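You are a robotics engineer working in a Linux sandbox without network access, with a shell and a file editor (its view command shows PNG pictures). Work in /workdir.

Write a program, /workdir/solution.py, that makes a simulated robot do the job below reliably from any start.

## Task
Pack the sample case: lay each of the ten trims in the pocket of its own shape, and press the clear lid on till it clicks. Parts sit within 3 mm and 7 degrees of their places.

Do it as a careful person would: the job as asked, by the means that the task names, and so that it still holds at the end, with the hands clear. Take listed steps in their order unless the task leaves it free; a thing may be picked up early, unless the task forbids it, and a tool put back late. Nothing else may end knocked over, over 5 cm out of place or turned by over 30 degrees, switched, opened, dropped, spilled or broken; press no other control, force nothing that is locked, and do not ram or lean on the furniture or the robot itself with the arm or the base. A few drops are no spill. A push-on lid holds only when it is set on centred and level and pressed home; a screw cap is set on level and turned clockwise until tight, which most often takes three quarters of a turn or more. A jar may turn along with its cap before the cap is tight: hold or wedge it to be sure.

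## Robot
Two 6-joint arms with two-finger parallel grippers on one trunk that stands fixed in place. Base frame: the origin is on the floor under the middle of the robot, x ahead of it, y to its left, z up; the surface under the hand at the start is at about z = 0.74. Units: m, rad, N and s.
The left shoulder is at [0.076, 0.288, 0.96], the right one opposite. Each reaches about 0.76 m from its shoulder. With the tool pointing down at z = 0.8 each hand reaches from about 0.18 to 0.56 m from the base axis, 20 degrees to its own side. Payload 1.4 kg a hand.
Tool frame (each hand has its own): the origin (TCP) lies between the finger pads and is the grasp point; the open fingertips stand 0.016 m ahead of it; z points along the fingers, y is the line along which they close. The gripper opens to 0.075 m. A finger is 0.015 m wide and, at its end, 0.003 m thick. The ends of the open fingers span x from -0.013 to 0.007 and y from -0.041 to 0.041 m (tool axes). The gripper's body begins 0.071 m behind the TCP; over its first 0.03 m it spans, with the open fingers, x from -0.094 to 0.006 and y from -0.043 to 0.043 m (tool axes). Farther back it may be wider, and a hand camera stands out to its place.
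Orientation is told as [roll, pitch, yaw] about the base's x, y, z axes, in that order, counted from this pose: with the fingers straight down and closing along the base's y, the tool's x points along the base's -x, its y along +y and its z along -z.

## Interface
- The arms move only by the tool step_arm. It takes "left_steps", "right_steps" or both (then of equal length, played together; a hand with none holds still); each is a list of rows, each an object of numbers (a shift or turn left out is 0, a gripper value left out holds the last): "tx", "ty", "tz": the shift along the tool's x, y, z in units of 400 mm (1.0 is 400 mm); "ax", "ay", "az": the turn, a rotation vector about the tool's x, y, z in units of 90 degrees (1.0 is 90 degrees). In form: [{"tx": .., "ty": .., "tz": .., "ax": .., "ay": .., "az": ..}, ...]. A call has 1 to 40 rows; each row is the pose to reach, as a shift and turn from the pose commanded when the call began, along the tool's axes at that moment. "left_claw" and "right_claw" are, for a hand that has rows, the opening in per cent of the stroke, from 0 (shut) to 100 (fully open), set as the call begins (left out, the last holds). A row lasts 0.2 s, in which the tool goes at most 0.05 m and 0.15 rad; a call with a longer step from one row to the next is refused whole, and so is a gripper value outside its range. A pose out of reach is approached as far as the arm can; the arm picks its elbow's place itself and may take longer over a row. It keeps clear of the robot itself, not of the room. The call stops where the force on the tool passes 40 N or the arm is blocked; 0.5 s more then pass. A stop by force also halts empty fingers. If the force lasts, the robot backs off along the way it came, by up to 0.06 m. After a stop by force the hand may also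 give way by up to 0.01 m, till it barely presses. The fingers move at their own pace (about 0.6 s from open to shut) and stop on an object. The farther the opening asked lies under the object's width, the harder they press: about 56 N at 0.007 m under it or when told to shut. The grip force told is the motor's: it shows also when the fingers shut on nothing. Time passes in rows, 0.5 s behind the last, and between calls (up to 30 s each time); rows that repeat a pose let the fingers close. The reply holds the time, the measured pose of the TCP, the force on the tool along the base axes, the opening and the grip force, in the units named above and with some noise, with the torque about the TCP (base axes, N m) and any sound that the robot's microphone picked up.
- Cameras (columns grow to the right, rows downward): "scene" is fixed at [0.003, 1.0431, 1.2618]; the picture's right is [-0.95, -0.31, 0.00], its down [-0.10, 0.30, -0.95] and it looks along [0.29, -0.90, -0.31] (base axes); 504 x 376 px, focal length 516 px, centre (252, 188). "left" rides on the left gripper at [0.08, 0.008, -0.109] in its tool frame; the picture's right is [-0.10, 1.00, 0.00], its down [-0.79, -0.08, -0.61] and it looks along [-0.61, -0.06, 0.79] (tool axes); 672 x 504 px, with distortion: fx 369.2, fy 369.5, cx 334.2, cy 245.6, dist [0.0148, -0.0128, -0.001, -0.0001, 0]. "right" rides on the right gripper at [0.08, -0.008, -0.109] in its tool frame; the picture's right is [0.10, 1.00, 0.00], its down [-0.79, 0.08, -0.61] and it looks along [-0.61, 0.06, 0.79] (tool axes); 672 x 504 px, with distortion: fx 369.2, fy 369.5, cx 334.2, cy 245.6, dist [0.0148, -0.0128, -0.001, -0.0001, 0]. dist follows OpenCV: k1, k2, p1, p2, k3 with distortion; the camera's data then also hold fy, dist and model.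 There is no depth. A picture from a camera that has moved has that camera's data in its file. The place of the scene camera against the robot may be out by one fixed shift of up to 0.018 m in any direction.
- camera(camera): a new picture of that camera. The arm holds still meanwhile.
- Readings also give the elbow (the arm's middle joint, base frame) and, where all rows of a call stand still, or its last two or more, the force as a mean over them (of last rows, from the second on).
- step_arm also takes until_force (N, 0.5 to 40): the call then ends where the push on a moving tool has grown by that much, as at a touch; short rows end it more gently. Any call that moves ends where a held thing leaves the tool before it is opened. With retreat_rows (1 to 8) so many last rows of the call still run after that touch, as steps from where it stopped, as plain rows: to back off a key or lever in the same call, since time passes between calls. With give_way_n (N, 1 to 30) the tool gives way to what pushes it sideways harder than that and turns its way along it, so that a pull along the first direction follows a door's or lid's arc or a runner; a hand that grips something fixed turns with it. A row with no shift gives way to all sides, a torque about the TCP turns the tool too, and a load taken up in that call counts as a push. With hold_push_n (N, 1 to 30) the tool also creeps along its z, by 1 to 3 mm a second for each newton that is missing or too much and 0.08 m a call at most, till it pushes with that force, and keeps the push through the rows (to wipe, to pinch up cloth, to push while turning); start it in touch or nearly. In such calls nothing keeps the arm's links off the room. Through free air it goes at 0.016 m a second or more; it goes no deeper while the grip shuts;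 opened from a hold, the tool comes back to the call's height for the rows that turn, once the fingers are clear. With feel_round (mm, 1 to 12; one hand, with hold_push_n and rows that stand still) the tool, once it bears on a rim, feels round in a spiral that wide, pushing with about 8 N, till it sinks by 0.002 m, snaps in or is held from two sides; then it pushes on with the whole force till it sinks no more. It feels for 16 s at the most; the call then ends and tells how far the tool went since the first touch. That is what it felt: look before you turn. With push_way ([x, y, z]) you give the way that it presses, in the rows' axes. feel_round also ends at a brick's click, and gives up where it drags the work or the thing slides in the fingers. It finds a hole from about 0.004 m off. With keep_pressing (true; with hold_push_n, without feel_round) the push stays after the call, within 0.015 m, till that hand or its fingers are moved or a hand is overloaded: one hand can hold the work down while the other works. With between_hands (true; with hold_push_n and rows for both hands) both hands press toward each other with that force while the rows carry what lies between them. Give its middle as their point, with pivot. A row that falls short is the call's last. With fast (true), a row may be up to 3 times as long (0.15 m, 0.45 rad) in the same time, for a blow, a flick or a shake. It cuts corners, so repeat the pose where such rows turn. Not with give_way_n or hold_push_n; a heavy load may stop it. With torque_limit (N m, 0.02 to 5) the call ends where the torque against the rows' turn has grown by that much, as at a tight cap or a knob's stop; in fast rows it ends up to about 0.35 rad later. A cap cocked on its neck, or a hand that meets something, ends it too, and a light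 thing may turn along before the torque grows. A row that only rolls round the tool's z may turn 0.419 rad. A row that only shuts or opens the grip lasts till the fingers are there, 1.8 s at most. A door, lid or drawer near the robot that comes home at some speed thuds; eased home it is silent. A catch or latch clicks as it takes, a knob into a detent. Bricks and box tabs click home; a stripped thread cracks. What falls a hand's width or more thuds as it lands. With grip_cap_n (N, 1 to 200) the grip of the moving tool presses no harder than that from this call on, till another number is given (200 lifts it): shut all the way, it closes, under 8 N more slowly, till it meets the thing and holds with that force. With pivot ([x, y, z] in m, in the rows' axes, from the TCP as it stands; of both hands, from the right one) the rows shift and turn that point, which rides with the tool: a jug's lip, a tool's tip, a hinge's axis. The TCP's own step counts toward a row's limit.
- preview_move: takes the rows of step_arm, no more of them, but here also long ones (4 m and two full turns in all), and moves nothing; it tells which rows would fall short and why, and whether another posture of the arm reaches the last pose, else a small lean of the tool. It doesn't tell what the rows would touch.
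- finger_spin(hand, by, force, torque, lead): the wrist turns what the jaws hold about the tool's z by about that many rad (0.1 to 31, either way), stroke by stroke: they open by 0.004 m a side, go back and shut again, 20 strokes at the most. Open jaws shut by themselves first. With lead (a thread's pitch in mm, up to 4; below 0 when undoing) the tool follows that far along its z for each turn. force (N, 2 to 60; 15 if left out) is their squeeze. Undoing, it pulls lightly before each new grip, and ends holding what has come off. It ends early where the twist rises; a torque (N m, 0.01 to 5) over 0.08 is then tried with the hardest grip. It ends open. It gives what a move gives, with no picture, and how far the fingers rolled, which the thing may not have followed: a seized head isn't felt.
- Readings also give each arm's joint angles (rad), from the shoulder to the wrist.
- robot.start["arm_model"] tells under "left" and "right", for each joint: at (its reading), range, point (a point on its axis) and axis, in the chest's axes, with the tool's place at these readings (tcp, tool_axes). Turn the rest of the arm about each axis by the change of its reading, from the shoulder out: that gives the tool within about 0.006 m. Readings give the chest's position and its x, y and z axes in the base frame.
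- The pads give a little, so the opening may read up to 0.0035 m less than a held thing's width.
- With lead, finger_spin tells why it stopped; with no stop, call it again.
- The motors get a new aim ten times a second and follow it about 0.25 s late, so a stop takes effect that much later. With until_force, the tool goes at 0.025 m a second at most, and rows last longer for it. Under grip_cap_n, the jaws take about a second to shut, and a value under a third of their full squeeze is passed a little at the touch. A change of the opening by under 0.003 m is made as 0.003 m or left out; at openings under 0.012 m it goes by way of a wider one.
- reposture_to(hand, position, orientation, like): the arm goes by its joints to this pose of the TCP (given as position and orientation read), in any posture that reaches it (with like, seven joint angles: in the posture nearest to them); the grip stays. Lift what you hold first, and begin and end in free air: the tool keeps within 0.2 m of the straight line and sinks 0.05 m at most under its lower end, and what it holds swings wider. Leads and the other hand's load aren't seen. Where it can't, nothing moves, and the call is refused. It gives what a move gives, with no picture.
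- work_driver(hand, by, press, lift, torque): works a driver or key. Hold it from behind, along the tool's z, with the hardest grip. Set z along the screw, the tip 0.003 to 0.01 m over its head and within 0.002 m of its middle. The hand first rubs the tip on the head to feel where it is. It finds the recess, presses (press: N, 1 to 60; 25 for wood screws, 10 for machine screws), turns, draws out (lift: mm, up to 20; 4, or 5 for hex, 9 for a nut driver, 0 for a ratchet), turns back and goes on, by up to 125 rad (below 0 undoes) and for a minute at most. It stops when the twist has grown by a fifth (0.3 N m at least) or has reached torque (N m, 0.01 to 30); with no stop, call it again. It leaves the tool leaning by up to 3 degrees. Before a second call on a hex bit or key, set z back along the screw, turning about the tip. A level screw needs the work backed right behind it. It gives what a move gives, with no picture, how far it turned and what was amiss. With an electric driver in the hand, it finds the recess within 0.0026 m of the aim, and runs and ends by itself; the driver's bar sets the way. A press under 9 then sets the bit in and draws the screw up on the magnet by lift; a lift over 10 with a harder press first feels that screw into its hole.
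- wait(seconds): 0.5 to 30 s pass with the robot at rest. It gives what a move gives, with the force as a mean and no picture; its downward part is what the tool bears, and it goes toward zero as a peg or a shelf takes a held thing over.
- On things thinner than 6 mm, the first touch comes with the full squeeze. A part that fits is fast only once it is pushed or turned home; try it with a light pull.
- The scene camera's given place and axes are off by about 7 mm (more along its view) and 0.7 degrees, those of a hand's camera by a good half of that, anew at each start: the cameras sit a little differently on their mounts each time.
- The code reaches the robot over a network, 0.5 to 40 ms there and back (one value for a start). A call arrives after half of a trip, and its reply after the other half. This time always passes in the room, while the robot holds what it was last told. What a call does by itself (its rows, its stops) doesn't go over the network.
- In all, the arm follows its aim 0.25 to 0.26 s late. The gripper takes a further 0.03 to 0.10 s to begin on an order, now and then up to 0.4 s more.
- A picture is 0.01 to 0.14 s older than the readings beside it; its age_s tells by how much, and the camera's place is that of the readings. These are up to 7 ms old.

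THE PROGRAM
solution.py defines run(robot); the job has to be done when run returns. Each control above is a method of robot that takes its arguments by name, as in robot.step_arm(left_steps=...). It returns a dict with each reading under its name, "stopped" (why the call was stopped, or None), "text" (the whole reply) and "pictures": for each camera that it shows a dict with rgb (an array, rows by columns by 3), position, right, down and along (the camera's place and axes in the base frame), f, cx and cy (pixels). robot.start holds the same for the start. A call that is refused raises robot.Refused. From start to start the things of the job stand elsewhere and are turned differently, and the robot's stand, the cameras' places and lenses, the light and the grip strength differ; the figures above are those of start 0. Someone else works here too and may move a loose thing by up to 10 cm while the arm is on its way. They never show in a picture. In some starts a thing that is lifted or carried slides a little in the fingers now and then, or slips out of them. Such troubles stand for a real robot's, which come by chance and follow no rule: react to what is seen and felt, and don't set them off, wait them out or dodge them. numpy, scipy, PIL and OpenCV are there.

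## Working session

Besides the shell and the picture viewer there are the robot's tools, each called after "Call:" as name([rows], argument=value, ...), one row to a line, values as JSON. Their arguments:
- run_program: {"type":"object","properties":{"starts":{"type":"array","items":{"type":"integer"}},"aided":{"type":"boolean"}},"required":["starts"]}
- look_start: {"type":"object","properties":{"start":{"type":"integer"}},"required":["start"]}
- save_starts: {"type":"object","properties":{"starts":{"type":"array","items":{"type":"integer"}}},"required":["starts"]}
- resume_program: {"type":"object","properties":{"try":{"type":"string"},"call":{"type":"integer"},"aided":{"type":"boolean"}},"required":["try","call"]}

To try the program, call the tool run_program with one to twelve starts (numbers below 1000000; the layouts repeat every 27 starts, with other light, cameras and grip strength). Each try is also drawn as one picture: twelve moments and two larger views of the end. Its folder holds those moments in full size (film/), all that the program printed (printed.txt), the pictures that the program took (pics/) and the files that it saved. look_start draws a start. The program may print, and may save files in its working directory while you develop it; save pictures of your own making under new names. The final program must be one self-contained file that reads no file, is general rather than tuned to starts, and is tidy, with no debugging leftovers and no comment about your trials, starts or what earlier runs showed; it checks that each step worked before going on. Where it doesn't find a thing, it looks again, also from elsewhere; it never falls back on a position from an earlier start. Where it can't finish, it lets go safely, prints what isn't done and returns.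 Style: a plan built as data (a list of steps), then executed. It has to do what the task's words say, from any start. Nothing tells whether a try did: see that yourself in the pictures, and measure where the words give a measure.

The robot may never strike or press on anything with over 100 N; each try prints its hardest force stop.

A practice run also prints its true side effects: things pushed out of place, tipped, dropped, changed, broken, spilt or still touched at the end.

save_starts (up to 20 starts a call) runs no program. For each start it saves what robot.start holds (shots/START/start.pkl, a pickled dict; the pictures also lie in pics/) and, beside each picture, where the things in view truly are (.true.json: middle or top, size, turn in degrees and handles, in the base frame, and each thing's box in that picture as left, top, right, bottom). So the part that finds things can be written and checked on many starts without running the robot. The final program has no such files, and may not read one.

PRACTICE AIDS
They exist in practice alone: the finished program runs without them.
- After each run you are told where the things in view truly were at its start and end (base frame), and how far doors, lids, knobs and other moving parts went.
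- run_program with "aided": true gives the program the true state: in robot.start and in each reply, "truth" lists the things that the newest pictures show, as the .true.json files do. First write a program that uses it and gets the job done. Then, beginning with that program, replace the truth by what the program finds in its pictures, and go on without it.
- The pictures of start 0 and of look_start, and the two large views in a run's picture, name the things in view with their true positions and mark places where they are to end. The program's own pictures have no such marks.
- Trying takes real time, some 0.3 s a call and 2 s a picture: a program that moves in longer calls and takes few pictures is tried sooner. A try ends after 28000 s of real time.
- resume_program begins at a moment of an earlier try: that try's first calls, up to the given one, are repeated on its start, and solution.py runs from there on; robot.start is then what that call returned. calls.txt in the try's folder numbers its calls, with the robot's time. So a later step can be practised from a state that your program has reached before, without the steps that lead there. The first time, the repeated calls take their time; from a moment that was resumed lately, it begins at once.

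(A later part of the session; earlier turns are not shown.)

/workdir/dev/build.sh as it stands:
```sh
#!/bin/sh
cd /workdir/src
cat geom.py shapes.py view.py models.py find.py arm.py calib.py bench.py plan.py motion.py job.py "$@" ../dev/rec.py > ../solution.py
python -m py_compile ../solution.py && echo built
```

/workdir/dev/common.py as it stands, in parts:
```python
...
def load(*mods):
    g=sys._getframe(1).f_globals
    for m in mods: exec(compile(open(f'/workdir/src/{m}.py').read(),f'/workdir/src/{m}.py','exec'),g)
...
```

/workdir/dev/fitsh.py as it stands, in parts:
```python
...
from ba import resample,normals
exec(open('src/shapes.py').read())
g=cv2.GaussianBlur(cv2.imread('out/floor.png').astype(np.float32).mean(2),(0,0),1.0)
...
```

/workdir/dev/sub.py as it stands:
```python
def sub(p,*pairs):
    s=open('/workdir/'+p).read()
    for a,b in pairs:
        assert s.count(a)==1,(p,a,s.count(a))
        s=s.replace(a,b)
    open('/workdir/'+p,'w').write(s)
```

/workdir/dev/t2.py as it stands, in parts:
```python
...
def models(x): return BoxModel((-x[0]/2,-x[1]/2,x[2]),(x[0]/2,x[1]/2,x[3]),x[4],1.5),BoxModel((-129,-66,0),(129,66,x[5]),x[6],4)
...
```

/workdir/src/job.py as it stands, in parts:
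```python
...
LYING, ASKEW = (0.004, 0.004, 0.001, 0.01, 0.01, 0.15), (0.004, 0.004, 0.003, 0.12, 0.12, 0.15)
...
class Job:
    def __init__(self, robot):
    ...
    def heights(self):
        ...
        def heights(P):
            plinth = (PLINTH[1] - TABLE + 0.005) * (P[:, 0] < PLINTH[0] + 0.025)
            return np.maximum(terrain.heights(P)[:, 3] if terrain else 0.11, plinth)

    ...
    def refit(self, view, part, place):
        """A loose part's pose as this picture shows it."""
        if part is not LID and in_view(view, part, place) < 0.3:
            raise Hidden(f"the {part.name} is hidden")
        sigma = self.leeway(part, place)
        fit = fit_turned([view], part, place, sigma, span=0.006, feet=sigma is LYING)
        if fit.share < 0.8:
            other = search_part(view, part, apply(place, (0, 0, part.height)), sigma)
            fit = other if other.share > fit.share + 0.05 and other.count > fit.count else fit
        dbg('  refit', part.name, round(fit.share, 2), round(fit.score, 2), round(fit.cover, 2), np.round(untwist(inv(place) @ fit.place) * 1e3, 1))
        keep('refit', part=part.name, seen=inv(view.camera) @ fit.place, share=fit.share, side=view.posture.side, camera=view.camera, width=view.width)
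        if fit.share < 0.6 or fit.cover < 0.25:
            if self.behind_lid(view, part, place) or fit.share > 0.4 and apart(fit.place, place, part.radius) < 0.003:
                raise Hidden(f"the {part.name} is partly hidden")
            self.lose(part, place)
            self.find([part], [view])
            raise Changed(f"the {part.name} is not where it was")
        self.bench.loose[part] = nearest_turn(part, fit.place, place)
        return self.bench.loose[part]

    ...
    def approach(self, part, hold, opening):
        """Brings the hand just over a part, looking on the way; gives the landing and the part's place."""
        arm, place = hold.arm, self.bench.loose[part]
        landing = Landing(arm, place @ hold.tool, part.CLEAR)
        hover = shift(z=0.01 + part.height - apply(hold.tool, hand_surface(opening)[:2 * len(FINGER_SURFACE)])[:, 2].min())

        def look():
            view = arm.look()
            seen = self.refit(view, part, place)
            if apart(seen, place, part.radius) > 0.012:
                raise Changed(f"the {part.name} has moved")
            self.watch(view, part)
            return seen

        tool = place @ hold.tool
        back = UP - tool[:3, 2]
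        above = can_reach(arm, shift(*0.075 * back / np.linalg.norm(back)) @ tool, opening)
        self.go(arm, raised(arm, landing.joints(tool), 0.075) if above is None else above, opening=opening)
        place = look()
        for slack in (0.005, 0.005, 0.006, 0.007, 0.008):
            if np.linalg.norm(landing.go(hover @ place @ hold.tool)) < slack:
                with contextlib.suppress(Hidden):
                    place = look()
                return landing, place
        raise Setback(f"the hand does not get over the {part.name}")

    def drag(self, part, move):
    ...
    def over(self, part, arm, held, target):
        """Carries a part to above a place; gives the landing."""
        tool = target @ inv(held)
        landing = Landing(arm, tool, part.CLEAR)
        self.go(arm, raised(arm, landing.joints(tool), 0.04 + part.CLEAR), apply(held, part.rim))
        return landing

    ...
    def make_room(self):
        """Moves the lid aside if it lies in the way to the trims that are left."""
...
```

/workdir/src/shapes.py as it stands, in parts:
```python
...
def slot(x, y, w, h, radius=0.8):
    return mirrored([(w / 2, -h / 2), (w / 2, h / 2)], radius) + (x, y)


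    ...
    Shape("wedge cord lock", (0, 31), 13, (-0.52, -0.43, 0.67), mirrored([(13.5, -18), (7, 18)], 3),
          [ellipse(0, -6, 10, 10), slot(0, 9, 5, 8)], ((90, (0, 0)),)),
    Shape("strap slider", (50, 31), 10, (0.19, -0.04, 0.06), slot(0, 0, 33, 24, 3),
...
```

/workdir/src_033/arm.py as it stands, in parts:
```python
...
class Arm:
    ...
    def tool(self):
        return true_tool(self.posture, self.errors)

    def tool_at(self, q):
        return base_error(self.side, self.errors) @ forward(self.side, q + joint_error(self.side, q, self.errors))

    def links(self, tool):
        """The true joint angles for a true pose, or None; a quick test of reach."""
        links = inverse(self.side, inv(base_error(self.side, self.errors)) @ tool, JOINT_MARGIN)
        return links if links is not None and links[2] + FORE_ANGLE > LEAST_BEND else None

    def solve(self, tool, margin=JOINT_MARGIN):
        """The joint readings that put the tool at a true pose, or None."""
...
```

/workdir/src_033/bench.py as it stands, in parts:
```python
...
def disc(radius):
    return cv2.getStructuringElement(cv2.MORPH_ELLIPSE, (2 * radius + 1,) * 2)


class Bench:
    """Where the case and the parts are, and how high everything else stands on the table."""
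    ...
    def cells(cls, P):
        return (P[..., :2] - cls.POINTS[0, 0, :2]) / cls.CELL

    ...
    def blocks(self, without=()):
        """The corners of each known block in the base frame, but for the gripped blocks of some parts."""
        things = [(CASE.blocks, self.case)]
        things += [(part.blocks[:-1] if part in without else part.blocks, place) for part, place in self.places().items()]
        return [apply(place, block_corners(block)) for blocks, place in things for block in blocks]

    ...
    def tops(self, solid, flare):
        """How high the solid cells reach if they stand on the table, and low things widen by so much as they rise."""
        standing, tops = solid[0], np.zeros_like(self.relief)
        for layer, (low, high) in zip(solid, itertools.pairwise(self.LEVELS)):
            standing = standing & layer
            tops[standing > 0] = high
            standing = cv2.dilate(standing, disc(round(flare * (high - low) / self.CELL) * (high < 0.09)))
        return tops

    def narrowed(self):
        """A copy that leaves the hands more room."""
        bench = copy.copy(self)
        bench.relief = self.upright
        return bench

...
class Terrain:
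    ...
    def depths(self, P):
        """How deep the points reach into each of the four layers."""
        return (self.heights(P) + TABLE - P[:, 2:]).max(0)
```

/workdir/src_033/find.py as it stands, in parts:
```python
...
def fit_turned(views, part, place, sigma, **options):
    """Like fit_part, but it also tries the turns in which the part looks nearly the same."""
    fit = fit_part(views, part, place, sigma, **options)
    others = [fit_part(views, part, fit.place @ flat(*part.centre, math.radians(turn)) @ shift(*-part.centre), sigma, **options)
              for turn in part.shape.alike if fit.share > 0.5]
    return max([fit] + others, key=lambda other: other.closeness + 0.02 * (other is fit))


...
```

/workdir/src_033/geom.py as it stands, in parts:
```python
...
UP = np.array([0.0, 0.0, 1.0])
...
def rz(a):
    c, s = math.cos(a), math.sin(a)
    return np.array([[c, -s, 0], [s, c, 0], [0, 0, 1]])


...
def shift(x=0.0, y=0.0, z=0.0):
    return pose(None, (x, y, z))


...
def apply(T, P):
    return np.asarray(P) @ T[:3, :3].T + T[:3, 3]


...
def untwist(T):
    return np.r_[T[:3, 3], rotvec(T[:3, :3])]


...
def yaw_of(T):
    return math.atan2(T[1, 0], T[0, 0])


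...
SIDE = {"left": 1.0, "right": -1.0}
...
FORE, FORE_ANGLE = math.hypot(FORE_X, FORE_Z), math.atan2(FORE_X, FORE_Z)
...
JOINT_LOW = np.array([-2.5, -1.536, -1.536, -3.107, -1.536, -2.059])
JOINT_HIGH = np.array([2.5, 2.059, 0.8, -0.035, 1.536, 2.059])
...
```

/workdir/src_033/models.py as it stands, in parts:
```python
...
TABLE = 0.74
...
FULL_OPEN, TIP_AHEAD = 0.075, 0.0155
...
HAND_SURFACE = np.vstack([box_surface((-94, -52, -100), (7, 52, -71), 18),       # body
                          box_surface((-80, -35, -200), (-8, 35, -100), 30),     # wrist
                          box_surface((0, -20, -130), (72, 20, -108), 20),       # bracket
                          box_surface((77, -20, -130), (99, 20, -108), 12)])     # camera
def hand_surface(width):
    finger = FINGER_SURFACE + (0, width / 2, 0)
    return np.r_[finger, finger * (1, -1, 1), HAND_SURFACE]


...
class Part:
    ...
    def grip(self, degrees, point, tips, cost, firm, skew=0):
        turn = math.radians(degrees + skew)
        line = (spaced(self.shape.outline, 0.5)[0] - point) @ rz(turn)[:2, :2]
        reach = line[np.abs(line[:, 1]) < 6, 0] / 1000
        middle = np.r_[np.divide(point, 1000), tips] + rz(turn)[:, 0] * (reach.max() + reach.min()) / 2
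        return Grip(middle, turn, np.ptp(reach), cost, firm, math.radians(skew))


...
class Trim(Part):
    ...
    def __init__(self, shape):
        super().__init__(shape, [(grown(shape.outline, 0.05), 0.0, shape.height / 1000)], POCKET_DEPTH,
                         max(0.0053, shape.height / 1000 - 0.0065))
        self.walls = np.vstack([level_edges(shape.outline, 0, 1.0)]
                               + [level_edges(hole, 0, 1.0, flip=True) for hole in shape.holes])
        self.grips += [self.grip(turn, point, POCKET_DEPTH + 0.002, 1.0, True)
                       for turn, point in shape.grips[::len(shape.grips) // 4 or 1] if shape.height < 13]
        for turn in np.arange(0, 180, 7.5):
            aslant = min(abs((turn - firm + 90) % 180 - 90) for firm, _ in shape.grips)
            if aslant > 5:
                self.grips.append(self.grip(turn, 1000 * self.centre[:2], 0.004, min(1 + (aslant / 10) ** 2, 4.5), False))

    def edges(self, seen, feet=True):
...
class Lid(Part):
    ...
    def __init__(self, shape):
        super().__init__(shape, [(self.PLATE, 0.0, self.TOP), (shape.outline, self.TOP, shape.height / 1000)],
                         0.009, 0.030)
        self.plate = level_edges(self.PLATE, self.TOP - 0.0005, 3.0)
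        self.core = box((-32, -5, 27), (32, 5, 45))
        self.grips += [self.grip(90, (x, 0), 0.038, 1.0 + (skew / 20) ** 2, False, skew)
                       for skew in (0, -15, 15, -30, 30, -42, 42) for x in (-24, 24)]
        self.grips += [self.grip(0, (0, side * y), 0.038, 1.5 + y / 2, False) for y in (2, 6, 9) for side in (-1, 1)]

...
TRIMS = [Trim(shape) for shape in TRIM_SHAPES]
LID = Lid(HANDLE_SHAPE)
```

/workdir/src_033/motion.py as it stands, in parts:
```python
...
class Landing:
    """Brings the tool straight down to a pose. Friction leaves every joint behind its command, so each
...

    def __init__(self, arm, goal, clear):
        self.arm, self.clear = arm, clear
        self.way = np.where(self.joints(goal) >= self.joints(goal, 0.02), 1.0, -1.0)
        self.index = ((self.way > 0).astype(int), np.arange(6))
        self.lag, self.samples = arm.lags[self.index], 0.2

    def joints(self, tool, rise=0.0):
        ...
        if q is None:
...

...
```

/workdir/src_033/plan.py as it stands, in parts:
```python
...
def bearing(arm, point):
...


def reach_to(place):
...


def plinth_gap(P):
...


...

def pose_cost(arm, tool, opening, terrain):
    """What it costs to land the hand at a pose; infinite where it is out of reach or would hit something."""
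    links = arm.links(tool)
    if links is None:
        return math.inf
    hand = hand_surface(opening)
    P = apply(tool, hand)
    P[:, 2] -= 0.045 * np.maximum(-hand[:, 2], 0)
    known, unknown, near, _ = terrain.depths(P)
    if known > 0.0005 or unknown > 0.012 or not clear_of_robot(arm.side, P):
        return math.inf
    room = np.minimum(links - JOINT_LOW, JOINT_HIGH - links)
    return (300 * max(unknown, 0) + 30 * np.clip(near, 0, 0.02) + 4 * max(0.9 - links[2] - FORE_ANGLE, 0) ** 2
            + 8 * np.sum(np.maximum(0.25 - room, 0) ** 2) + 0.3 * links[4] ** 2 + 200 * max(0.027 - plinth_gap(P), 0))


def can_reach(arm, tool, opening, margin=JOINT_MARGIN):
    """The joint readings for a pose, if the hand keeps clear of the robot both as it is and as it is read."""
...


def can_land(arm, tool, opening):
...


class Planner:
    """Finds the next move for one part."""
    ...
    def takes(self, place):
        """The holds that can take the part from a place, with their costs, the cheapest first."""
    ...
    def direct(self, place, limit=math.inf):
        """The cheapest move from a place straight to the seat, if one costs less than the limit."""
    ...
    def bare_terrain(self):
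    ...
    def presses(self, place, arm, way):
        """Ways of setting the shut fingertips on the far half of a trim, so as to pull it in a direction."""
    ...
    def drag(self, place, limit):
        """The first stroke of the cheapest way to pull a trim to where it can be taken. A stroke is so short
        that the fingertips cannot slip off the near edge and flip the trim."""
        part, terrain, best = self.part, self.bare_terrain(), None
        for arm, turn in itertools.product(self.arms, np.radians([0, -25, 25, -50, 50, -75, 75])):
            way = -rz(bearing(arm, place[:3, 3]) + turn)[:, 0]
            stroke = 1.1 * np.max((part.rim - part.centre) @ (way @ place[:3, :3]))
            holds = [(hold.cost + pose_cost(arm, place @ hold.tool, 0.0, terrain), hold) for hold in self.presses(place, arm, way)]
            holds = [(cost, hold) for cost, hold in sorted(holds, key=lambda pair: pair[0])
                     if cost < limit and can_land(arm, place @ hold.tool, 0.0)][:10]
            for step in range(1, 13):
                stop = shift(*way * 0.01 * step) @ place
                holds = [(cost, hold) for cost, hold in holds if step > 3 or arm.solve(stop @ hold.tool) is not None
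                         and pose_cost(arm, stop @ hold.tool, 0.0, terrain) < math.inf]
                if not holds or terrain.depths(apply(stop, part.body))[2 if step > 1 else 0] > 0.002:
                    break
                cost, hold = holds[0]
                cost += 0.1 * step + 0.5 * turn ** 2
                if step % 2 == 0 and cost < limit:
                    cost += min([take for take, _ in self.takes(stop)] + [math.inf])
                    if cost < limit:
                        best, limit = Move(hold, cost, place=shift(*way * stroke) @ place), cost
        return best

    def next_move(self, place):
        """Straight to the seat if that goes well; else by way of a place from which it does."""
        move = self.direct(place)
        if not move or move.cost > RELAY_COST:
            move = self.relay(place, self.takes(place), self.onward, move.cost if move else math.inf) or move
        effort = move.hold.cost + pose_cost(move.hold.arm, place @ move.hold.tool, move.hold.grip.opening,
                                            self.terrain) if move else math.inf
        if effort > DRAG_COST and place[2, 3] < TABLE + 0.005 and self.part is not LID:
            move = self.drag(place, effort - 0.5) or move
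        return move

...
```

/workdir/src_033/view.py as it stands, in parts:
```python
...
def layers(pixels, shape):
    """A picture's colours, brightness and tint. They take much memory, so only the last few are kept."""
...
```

```bash
cd /workdir; cp -r src src_034; cat > /tmp/p1.py <<'E'
from sub import sub
sub('src/shapes.py',
("""slot(0, 9, 5, 8)], ((90, (0, 0)),)),""","""slot(0, 9, 5, 8)], ((90, (0, 0)), (10.2, (0, -13.2)), (169.8, (0, -13.2)))),"""))
sub('src/models.py',
("""            aslant = min(abs((turn - firm + 90) % 180 - 90) for firm, _ in shape.grips)
            if aslant > 5:
                self.grips.append(self.grip(turn, 1000 * self.centre[:2], 0.004, min(1 + (aslant / 10) ** 2, 4.5), False))
""","""            aslant, point = min((abs((turn - firm + 90) % 180 - 90), point) for firm, point in shape.grips)
            if aslant > 4:
                self.grips.append(self.grip(turn, point, 0.004, min(1 + (aslant / 8) ** 2, 7.0), False))
"""),
("for y in (2, 6, 9) for side","for y in (2, 6, 9, 10.5, 12) for side"))
sub('src/plan.py',
('''def pose_cost(arm''','''def backed(tool, share=1.0):
    """The pose, higher and farther back, from which the hand first looks at its goal; or a share of the way there."""
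    back = UP - tool[:3, 2]
    return shift(*0.075 * share * back / np.linalg.norm(back)) @ tool


def pose_cost(arm'''),
("""    room = np.minimum(links - JOINT_LOW, JOINT_HIGH - links)
    return (300 * max(unknown, 0) + 30 * np.clip(near, 0, 0.02) + 4 * max(0.9 - links[2] - FORE_ANGLE, 0) ** 2
            + 8 * np.sum(np.maximum(0.25 - room, 0) ** 2) + 0.3 * links[4] ** 2 + 200 * max(0.027 - plinth_gap(P), 0))
""","""    way_in = np.vstack([P + 0.02 * UP] + [apply(backed(tool, share), HAND_SURFACE) for share in (0.5, 1.0)])
    crowding = (300 * max(unknown, 0) + 30 * np.clip(near, 0, 0.02) + 100 * np.clip(terrain.depths(way_in)[3], 0, 0.08)
                + 200 * max(0.027 - plinth_gap(P), 0))
    room = np.minimum(links - JOINT_LOW, JOINT_HIGH - links)
    strain = 4 * max(0.9 - links[2] - FORE_ANGLE, 0) ** 2 + 8 * np.sum(np.maximum(0.25 - room, 0) ** 2) + 0.3 * links[4] ** 2
    return crowding + strain
"""),
("""                holds = [(cost, hold) for cost, hold in holds if step > 3 or arm.solve(stop @ hold.tool) is not None
                         and pose_cost(arm, stop @ hold.tool, 0.0, terrain) < math.inf]
                if not holds or terrain.depths(apply(stop, part.body))[2 if step > 1 else 0] > 0.002:
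                    break
                cost, hold = holds[0]
""","""                if step <= 3:
                    holds = [(max(cost, hold.cost + pose_cost(arm, stop @ hold.tool, 0.0, terrain)), hold)
                             for cost, hold in holds if arm.solve(stop @ hold.tool) is not None]
                if not holds or terrain.depths(apply(stop, part.body))[2 if step > 1 else 0] > 0.002:
                    break
                cost, hold = min(holds, key=lambda pair: pair[0])
"""),
("""        move = self.direct(place)
        if not move or""","""        if not self.finals:
            return None
        move = self.direct(place)
        if not move or"""))
sub('src/motion.py',
("""    def __init__(self, arm, goal, clear):
        self.arm, self.clear = arm, clear
        self.way = np.where(self.joints(goal) >= self.joints(goal, 0.02), 1.0, -1.0)
""","""    def __init__(self, arm, goal, clear, heights):
        def crowding(way):
            P = apply(arm.tool_at(self.joints(goal, clear) - np.eye(6)[0] * way * self.RUN_UP), hand_surface(FULL_OPEN))
            return np.maximum(heights(P) + TABLE - P[:, 2], 0).sum()

        self.arm, self.clear = arm, clear
        self.way = np.where(self.joints(goal) >= self.joints(goal, 0.02), 1.0, -1.0)
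        self.way[0] = min(self.way[0], -self.way[0], key=crowding)
"""),
("""    That run-up is not straight, so it ends at a height that clears what is round the goal.\"\"\"""",
"""    That run-up is not straight, so it comes from the freer side and ends high enough to clear what is round the goal.\"\"\""""))
sub('src/job.py',
("landing = Landing(arm, place @ hold.tool, part.CLEAR)","landing = Landing(arm, place @ hold.tool, part.CLEAR, self.heights())"),
("landing = Landing(arm, tool, part.CLEAR)","landing = Landing(arm, tool, part.CLEAR, self.heights())"),
("""        back = UP - tool[:3, 2]
        above = can_reach(arm, shift(*0.075 * back / np.linalg.norm(back)) @ tool, opening)
""","""        above = can_reach(arm, backed(tool), opening)
"""),
("""        fit = fit_turned([view], part, place, sigma, span=0.006, feet=sigma is LYING)
        if fit.share < 0.8:""","""        close = (*sigma[:5], min(sigma[5], sigma[0] / part.radius))
        fit = fit_turned([view], part, place, close, span=0.006, feet=sigma is LYING)
        if fit.share < 0.8:"""))
E
PYTHONPATH=$PYTHONPATH:dev python /tmp/p1.py
cat > dev/replan.py <<'E'
# replan.py SRC RUN.. : plans all moves on the surveyed bench of a run
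import sys
src=sys.argv.pop(1)
from common import *
for m in ('geom','shapes','view','models','find','arm','calib','bench','plan'): exec(open(f'/workdir/{src}/{m}.py').read())
def state(run):
    log,notes=pickle.load(open(f'runs/{run}/log.pkl','rb'));N=[n[3] for n in notes if n[0]=='bench'][-1]
    b=Bench();b.relief=N['relief'];b.upright=N.get('upright',N['relief']);b.case=N['case'];b.loose={p:N['loose'][p.name] for p in TRIMS+[LID] if p.name in N['loose']};b.corners=b.blocks()
    arms=[]
    for s in SIDE:
        a=Arm.__new__(Arm);a.side=s;a.errors=N['arms'][s][0];arms.append(a)
    return b,arms
for run in sys.argv[1:]:
    b,arms=state(run);t0=time.time();out=[]
    for rnd in range(3):
        left=[pl for p,pl in b.loose.items() if p is not LID]
        if not left: break
        if rnd==2:
            m=Planner(b,arms,LID).make_room(b.loose[LID],left)
            if m: b.loose[LID]=m.place;out.append('ROOM')
        for p in sorted([p for p in b.loose if p is not LID],key=lambda p:reach_to(b.loose[p]))+[LID]:
            if p is LID and len(b.loose)>1: continue
            s=p.name[:3]+p.name.split()[-1][:1]+':'
            for k in range(12):
                m=Planner(b,arms,p).next_move(b.loose[p]) or Planner(b.narrowed(),arms,p).next_move(b.loose[p])
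                if not m: s+='X';break
                g=m.hold.grip;s+='%s%d%s(%.0f)'%(m.hold.arm.side[0],round(np.degrees(m.hold.lean)),'D' if g is None else '' if g.firm else 'L',m.cost)
                if m.seat is not None: del b.loose[p];b.packed[p]=m.seat;break
                b.loose[p]=m.place
            if k or 'X' in s or m.cost>2.5: out.append(s)
    print(run,*out,'%.0fs'%(time.time()-t0),flush=True)
E
R="034_start60 034_start77 034_start61 033_start69 034_start62 033_start56"
(PYTHONPATH=$PYTHONPATH:dev python dev/replan.py src_034 $R > /tmp/a.txt 2>&1 &) ; PYTHONPATH=$PYTHONPATH:dev timeout 570 python dev/replan.py src $R; cat /tmp/a.txt
```

```text
034_start60 trir:r0(4)l-18(1) wedl:r-12(4)l-12(1) ladl:r28(4)l0(0) halr:r46(5)r10(0) 17s
034_start77 strh:r51L(13)l-18(1) lidl:l46L(7)l-12(0) 17s
034_start61 wedl:r35(4)r0(0) strb:l20(3)l0(0) strh:r20(3)r0(0) rour:r46(5)r0(0) lidl:X 54s
033_start69 halr:l46L(6)l0(0) bele:l56D(8)l51D(3)l46D(3)l51D(2)l32D(2)l32D(1)l41(4)l0(0) strh:r56D(4)r46D(3)r51(6)l20(1) lidl:l51(5)l10(0) 81s
034_start62 halr:l-24L(11)l-12(0) strh:l51D(5)l-18(0) wedl:r20D(2)r46(4)r10(0) 35s
033_start56 strb:l-12(4) trir:r-12(4)l0(0) bele:l32D(1)l20D(1)l46(5)l0(0) strh:r51L(7)l0(0) 30s
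034_start60 trir:r0(4)l-18(1) wedl:r20D(1)l32D(1)r20D(0)r20D(0)r20D(0)r20D(0)r20D(0)r20D(0)l20D(0)l20D(0)l20D(0)l20D(0) ladl:r35(4)l0(0) halr:r46(5)r10(0) wedl:l20D(0)l20D(0)l20D(0)l20D(1)l20D(1)r20D(2)r32D(4)l20D(3)l32D(4)l46D(4)X wedl:X 113s
034_start77 strh:r46D(4)r51L(9)l-18(1) lidl:l46L(7)l-12(0) 18s
034_start61 wedl:r10(3)r0(0) strb:l20(3)l0(0) strh:r20(3)r0(0) rour:r46(5)r0(0) lidl:X 50s
```

```bash
cd /workdir; cat > dev/opt77.py <<'E'
import sys
sys.argv=[sys.argv[0],'src']
exec(open('dev/replan.py').read())
b,arms=state('034_start77');p=TRIMS[6];place=b.loose[p];b.packed={t:t.seats[0] for t in TRIMS if t is not p};b.loose={p:place,LID:b.loose[LID]}
pl=Planner(b,arms,p);print(place[:3,3],np.degrees(yaw_of(place)))
def info(h,w,t):
    T=place@h.tool;P=apply(T,hand_surface(w));d=np.hypot(np.maximum(np.linalg.norm(P[:,:2]-(.571,-.258),axis=1)-.035,0),np.maximum(P[:,2]-.812,0)).min()
    return round(np.degrees(h.lean)),'yaw',round(np.degrees(math.atan2(T[1,2],T[0,2]))),'own %.1f'%h.cost,'gap %.3f'%d,[round(float(t.depths(x)[3]),3) for x in (P+.02*UP,apply(backed(T,.5),HAND_SURFACE),apply(backed(T),HAND_SURFACE))]
for c,h in pl.takes(place)[:6]: print('take %.1f'%c,round(np.degrees(h.grip.turn)),*info(h,h.grip.opening,pl.terrain))
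t=pl.bare_terrain();a=arms[1]
for turn in (0,.44,-.44):
    way=-rz(bearing(a,place[:3,3])+turn)[:,0]
    H=sorted(((h.cost+pose_cost(a,place@h.tool,0.,t),h) for h in pl.presses(place,a,way)),key=lambda x:x[0])
    for c,h in [x for x in H if x[0]<99 and can_land(a,place@x[1].tool,0.)][:4]:print('press',turn,'%.1f'%c,*info(h,0.,t))
m=pl.drag(place,99);print(m and m.cost)
img=np.clip(np.dstack([b.relief,b.upright,t.layers[...,0]])/.12*255,0,255).astype(np.uint8)
u0,v0=b.cells(np.array([.42,-.36])).astype(int);cv2.imwrite('out/m.png',cv2.resize(img[v0:v0+150,u0:u0+190][::-1],None,fx=4,fy=4,interpolation=0))
E
PYTHONPATH=$PYTHONPATH:dev python dev/opt77.py
```

```text
[ 0.708 -0.168  0.74 ] -44.33491440561604
take 9.4 112 51 yaw -22 own 8.6 gap 0.041 [-0.024, -0.043, -0.077]
take 16.7 128 51 yaw -7 own 8.6 gap 0.027 [0.204, 0.199, 0.175]
take 16.9 128 46 yaw -7 own 8.3 gap 0.032 [0.189, 0.192, 0.168]
take 16.9 120 51 yaw -14 own 8.6 gap 0.034 [0.204, 0.199, 0.162]
take 17.2 142 51 yaw 8 own 8.6 gap 0.010 [0.249, 0.208, 0.175]
take 17.2 142 46 yaw 8 own 8.3 gap 0.010 [0.238, 0.21, 0.168]
press 0 12.5 51 yaw -39 own 3.1 gap 0.018 [0.21, 0.196, -0.083]
press 0 13.3 46 yaw -39 own 2.9 gap 0.018 [0.211, 0.19, -0.096]
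press 0.44 10.6 46 yaw -13 own 1.2 gap 0.031 [0.182, 0.171, 0.133]
press 0.44 11.2 51 yaw -13 own 1.4 gap 0.022 [0.194, 0.176, 0.134]
press 0.44 12.5 51 yaw -38 own 3.1 gap 0.021 [0.21, 0.185, -0.083]
press 0.44 13.3 46 yaw -38 own 2.9 gap 0.021 [0.205, 0.19, -0.096]
press -0.44 10.5 46 yaw -14 own 1.2 gap 0.029 [0.185, 0.171, 0.133]
press -0.44 12.4 51 yaw -39 own 3.1 gap 0.014 [0.217, 0.196, -0.083]
press -0.44 13.0 46 yaw -39 own 2.9 gap 0.014 [0.211, 0.19, 0.145]
13.065061705825492
```

View /workdir/out/m.png

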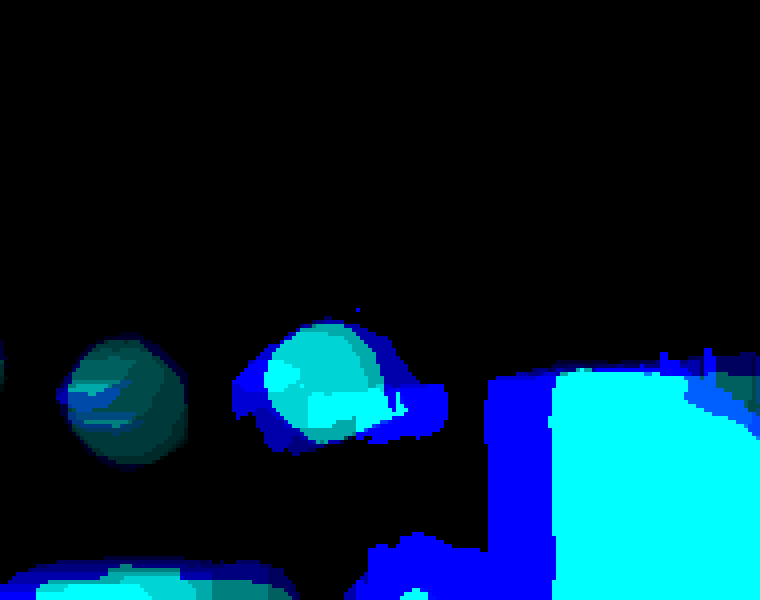

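```bash
cd /workdir; cat > /tmp/p2.py <<'E'
from sub import sub
sub('src/plan.py',
("""    crowding = (300 * max(unknown, 0) + 30 * np.clip(near, 0, 0.02) + 100 * np.clip(terrain.depths(way_in)[3], 0, 0.08)
                + 200 * max(0.027 - plinth_gap(P), 0))
""","""    crowding = (300 * max(unknown, 0) + 30 * np.clip(near, 0, 0.02) + 200 * max(0.027 - plinth_gap(P), 0)
                + np.clip(terrain.depths(way_in), 0, 0.03) @ (0, 100, 100, 40))
"""))
E
PYTHONPATH=$PYTHONPATH:dev python /tmp/p2.py; PYTHONPATH=$PYTHONPATH:dev python dev/opt77.py;  PYTHONPATH=$PYTHONPATH:dev python dev/replan.py src 034_start77
```

```text
[ 0.708 -0.168  0.74 ] -44.33491440561604
take 9.4 112 51 yaw -22 own 8.6 gap 0.041 [-0.024, -0.043, -0.077]
take 10.1 120 51 yaw -14 own 8.6 gap 0.034 [0.204, 0.199, 0.162]
take 10.6 120 46 yaw -14 own 8.3 gap 0.038 [0.172, 0.182, 0.157]
take 12.9 128 51 yaw -7 own 8.6 gap 0.027 [0.204, 0.199, 0.175]
take 13.1 128 46 yaw -7 own 8.3 gap 0.032 [0.189, 0.192, 0.168]
take 13.4 142 51 yaw 8 own 8.6 gap 0.010 [0.249, 0.208, 0.175]
press 0 8.7 51 yaw -39 own 3.1 gap 0.018 [0.21, 0.196, -0.083]
press 0 9.5 46 yaw -39 own 2.9 gap 0.018 [0.211, 0.19, -0.096]
press 0.44 8.7 51 yaw -38 own 3.1 gap 0.021 [0.21, 0.185, -0.083]
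press 0.44 9.5 46 yaw -38 own 2.9 gap 0.021 [0.205, 0.19, -0.096]
press 0.44 9.8 46 yaw -13 own 1.2 gap 0.031 [0.182, 0.171, 0.133]
press 0.44 10.4 51 yaw -13 own 1.4 gap 0.022 [0.194, 0.176, 0.134]
press -0.44 8.6 51 yaw -39 own 3.1 gap 0.014 [0.217, 0.196, -0.083]
press -0.44 9.2 46 yaw -39 own 2.9 gap 0.014 [0.211, 0.19, 0.145]
press -0.44 9.7 46 yaw -14 own 1.2 gap 0.029 [0.185, 0.171, 0.133]
10.467483298941755
034_start77 strh:r51L(13)l-18(1) lidl:l46L(7)l-12(0) 16s
```

```bash
cd /workdir; cat >> dev/opt77.py <<'E'
way=-rz(bearing(a,place[:3,3])+.44)[:,0]
h=[h for h in pl.presses(place,a,way) if round(np.degrees(h.lean))==46 and h.cost<1.5 and can_land(a,place@h.tool,0.) and pose_cost(a,place@h.tool,0.,t)<99][0];T=place@h.tool
W=np.vstack([apply(T,hand_surface(0.))+.02*UP]+[apply(backed(T,s),HAND_SURFACE) for s in(.5,1)]);D=t.heights(W)+TABLE-W[:,2:]
for k in(1,2,3):print(k,D[:,k].max(),W[D[:,k].argmax()],(D[:,k]>0).sum())
im=cv2.resize(img[v0:v0+150,u0:u0+190][::-1],None,fx=4,fy=4,interpolation=0)
for w,d in zip(W,D):
    u,v=b.cells(w);cv2.circle(im,(int((u-u0)*4),int(600-(v-v0)*4)),1,(0,0,255) if d[2]>0 else (200,200,200),-1)
cv2.imwrite('out/m.png',im);print(np.degrees(untwist(T)[3:]))
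E
PYTHONPATH=$PYTHONPATH:dev python dev/opt77.py | tail -4
```

```text
1 0.16759367637339706 [ 0.596 -0.213  0.872] 3
2 0.17447136630281457 [ 0.603 -0.215  0.866] 24
3 0.18211260837786358 [ 0.61  -0.217  0.858] 113
[-105.773  102.656  -53.71 ]
```

View /workdir/out/m.png

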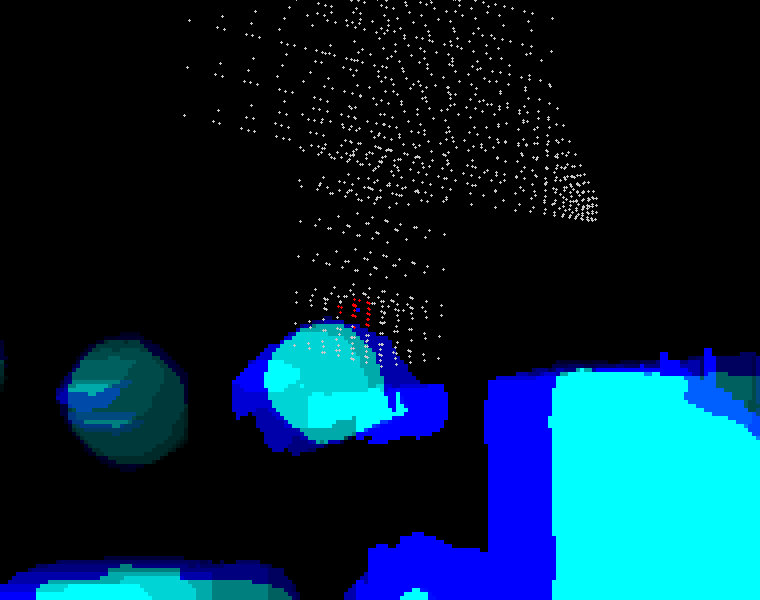

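```bash
cd /workdir; cat > /tmp/p3.py <<'E'
from sub import sub
sub('src/bench.py',
("""(high < 0.09)))
        return tops
""","""(high < 0.09)))
        return cv2.morphologyEx(tops, cv2.MORPH_OPEN, disc(1))
"""))
sub('dev/replan.py',("b.case=N['case']","b.relief,b.upright=(cv2.morphologyEx(r,cv2.MORPH_OPEN,disc(1)) for r in (b.relief,b.upright));b.case=N['case']"))
E
PYTHONPATH=$PYTHONPATH:dev python /tmp/p3.py; PYTHONPATH=$PYTHONPATH:dev python dev/opt77.py | head -18; 
(PYTHONPATH=$PYTHONPATH:dev python dev/replan.py src 033_start64 033_start68 033_start71 033_start72 033_start73 033_start74 033_start75 033_start56 > /tmp/a.txt 2>&1 &) ; PYTHONPATH=$PYTHONPATH:dev timeout 500 python dev/replan.py src 034_start77 034_start54 034_start57 034_start59 034_start62 034_start79 034_start80; sleep 45; cat /tmp/a.txt
```

```text
[ 0.708 -0.168  0.74 ] -44.33491440561604
take 8.9 120 51 yaw -14 own 8.6 gap 0.034 [-0.024, -0.043, -0.077]
take 9.4 112 51 yaw -22 own 8.6 gap 0.041 [-0.024, -0.043, -0.077]
take 9.8 142 51 yaw 8 own 8.6 gap 0.010 [0.236, 0.208, 0.175]
take 9.8 142 46 yaw 8 own 8.3 gap 0.010 [0.232, 0.192, 0.168]
take 9.8 135 51 yaw 1 own 8.6 gap 0.023 [0.219, -0.01, -0.025]
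take 9.9 135 46 yaw 1 own 8.3 gap 0.029 [0.223, -0.018, -0.043]
press 0 3.3 46 yaw -14 own 1.2 gap 0.030 [0.177, 0.163, 0.128]
press 0 4.2 51 yaw -14 own 1.4 gap 0.022 [0.185, 0.171, -0.033]
press 0 4.5 51 yaw -39 own 3.1 gap 0.018 [0.01, -0.024, -0.083]
press 0 5.1 46 yaw -39 own 2.9 gap 0.018 [0.005, -0.03, -0.096]
press 0.44 3.2 46 yaw -13 own 1.2 gap 0.031 [0.177, 0.163, -0.042]
press 0.44 3.9 51 yaw -38 own 3.1 gap 0.021 [-0.01, -0.049, -0.083]
press 0.44 4.1 51 yaw -13 own 1.4 gap 0.022 [0.185, 0.001, -0.033]
press 0.44 4.7 46 yaw -38 own 2.9 gap 0.021 [-0.015, -0.03, -0.096]
press -0.44 4.3 51 yaw -39 own 3.1 gap 0.014 [0.01, -0.024, -0.083]
press -0.44 4.9 46 yaw -39 own 2.9 gap 0.014 [0.005, -0.03, -0.096]
press -0.44 6.7 46 yaw -14 own 1.2 gap 0.029 [0.179, 0.163, 0.128]
034_start77 strh:r51D(6)r51L(9)l-18(1) lidl:l46L(7)l-12(0) 23s
034_start54 strb:l10(3)l0(0) oval:l28(3)l0(0) halr:r41(5)r0(0) 26s
034_start57 strh:r35(4) strs:l35(3) lidl:l60L(8)l-12(0) 19s
034_start59 rour:r-24(4) strh:r46(4)r0(0) bele:l46(5)l0(0) lidl:l41(4)l0(0) 25s
034_start62 halr:r51D(6)l-18(3)l0(0) strh:l51D(5)l-18(0) wedl:r51(6)r10(0) 26s
034_start79 rour:r35(3) strh:r51(5)r10(0) 22s
034_start80 oval:l32D(1)l-30(2) bele:l41(5)l10(0) strs:l41(4)l10(0) ladl:r46(4)r0(0) 29s
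033_start64 halr:l0(3)l0(0) bele:l28(4)l0(0) ladl:r28(4)r0(0) trir:r46D(4)r35(5)r0(0) 30s
033_start68 ladl:r40D(5)r51(5)r0(0) oval:l41(4)l0(0) lidl:r41(4)r10(0) 39s
033_start71 wedl:r10(3)l0(0) ladl:r41(4)r10(0) lidl:l51(5)l0(0) 19s
033_start72 wedl:r-18(3)r0(0) trir:r-18(3)r0(0) bele:l-12(3) halr:l-12(4) strs:l32D(6)l46(6)r10(0) 33s
033_start73 bele:l-24(5)l0(0) strh:r20(3)r0(0) strs:r41(5)r0(0) lidl:l-24(3)l-12(0) 36s
033_start74 halr:l-24(4)l0(0) bele:l35(6) wedl:r-30(4)r0(0) lidl:l41(4)l0(0) 28s
033_start75 strh:r0(3) wedl:r32D(4)r41(5)r10(0) 27s
```

```bash
cd /workdir; dev/build.sh; python -c "import ast;ast.parse(open('solution.py').read())"
```

```text
built
```

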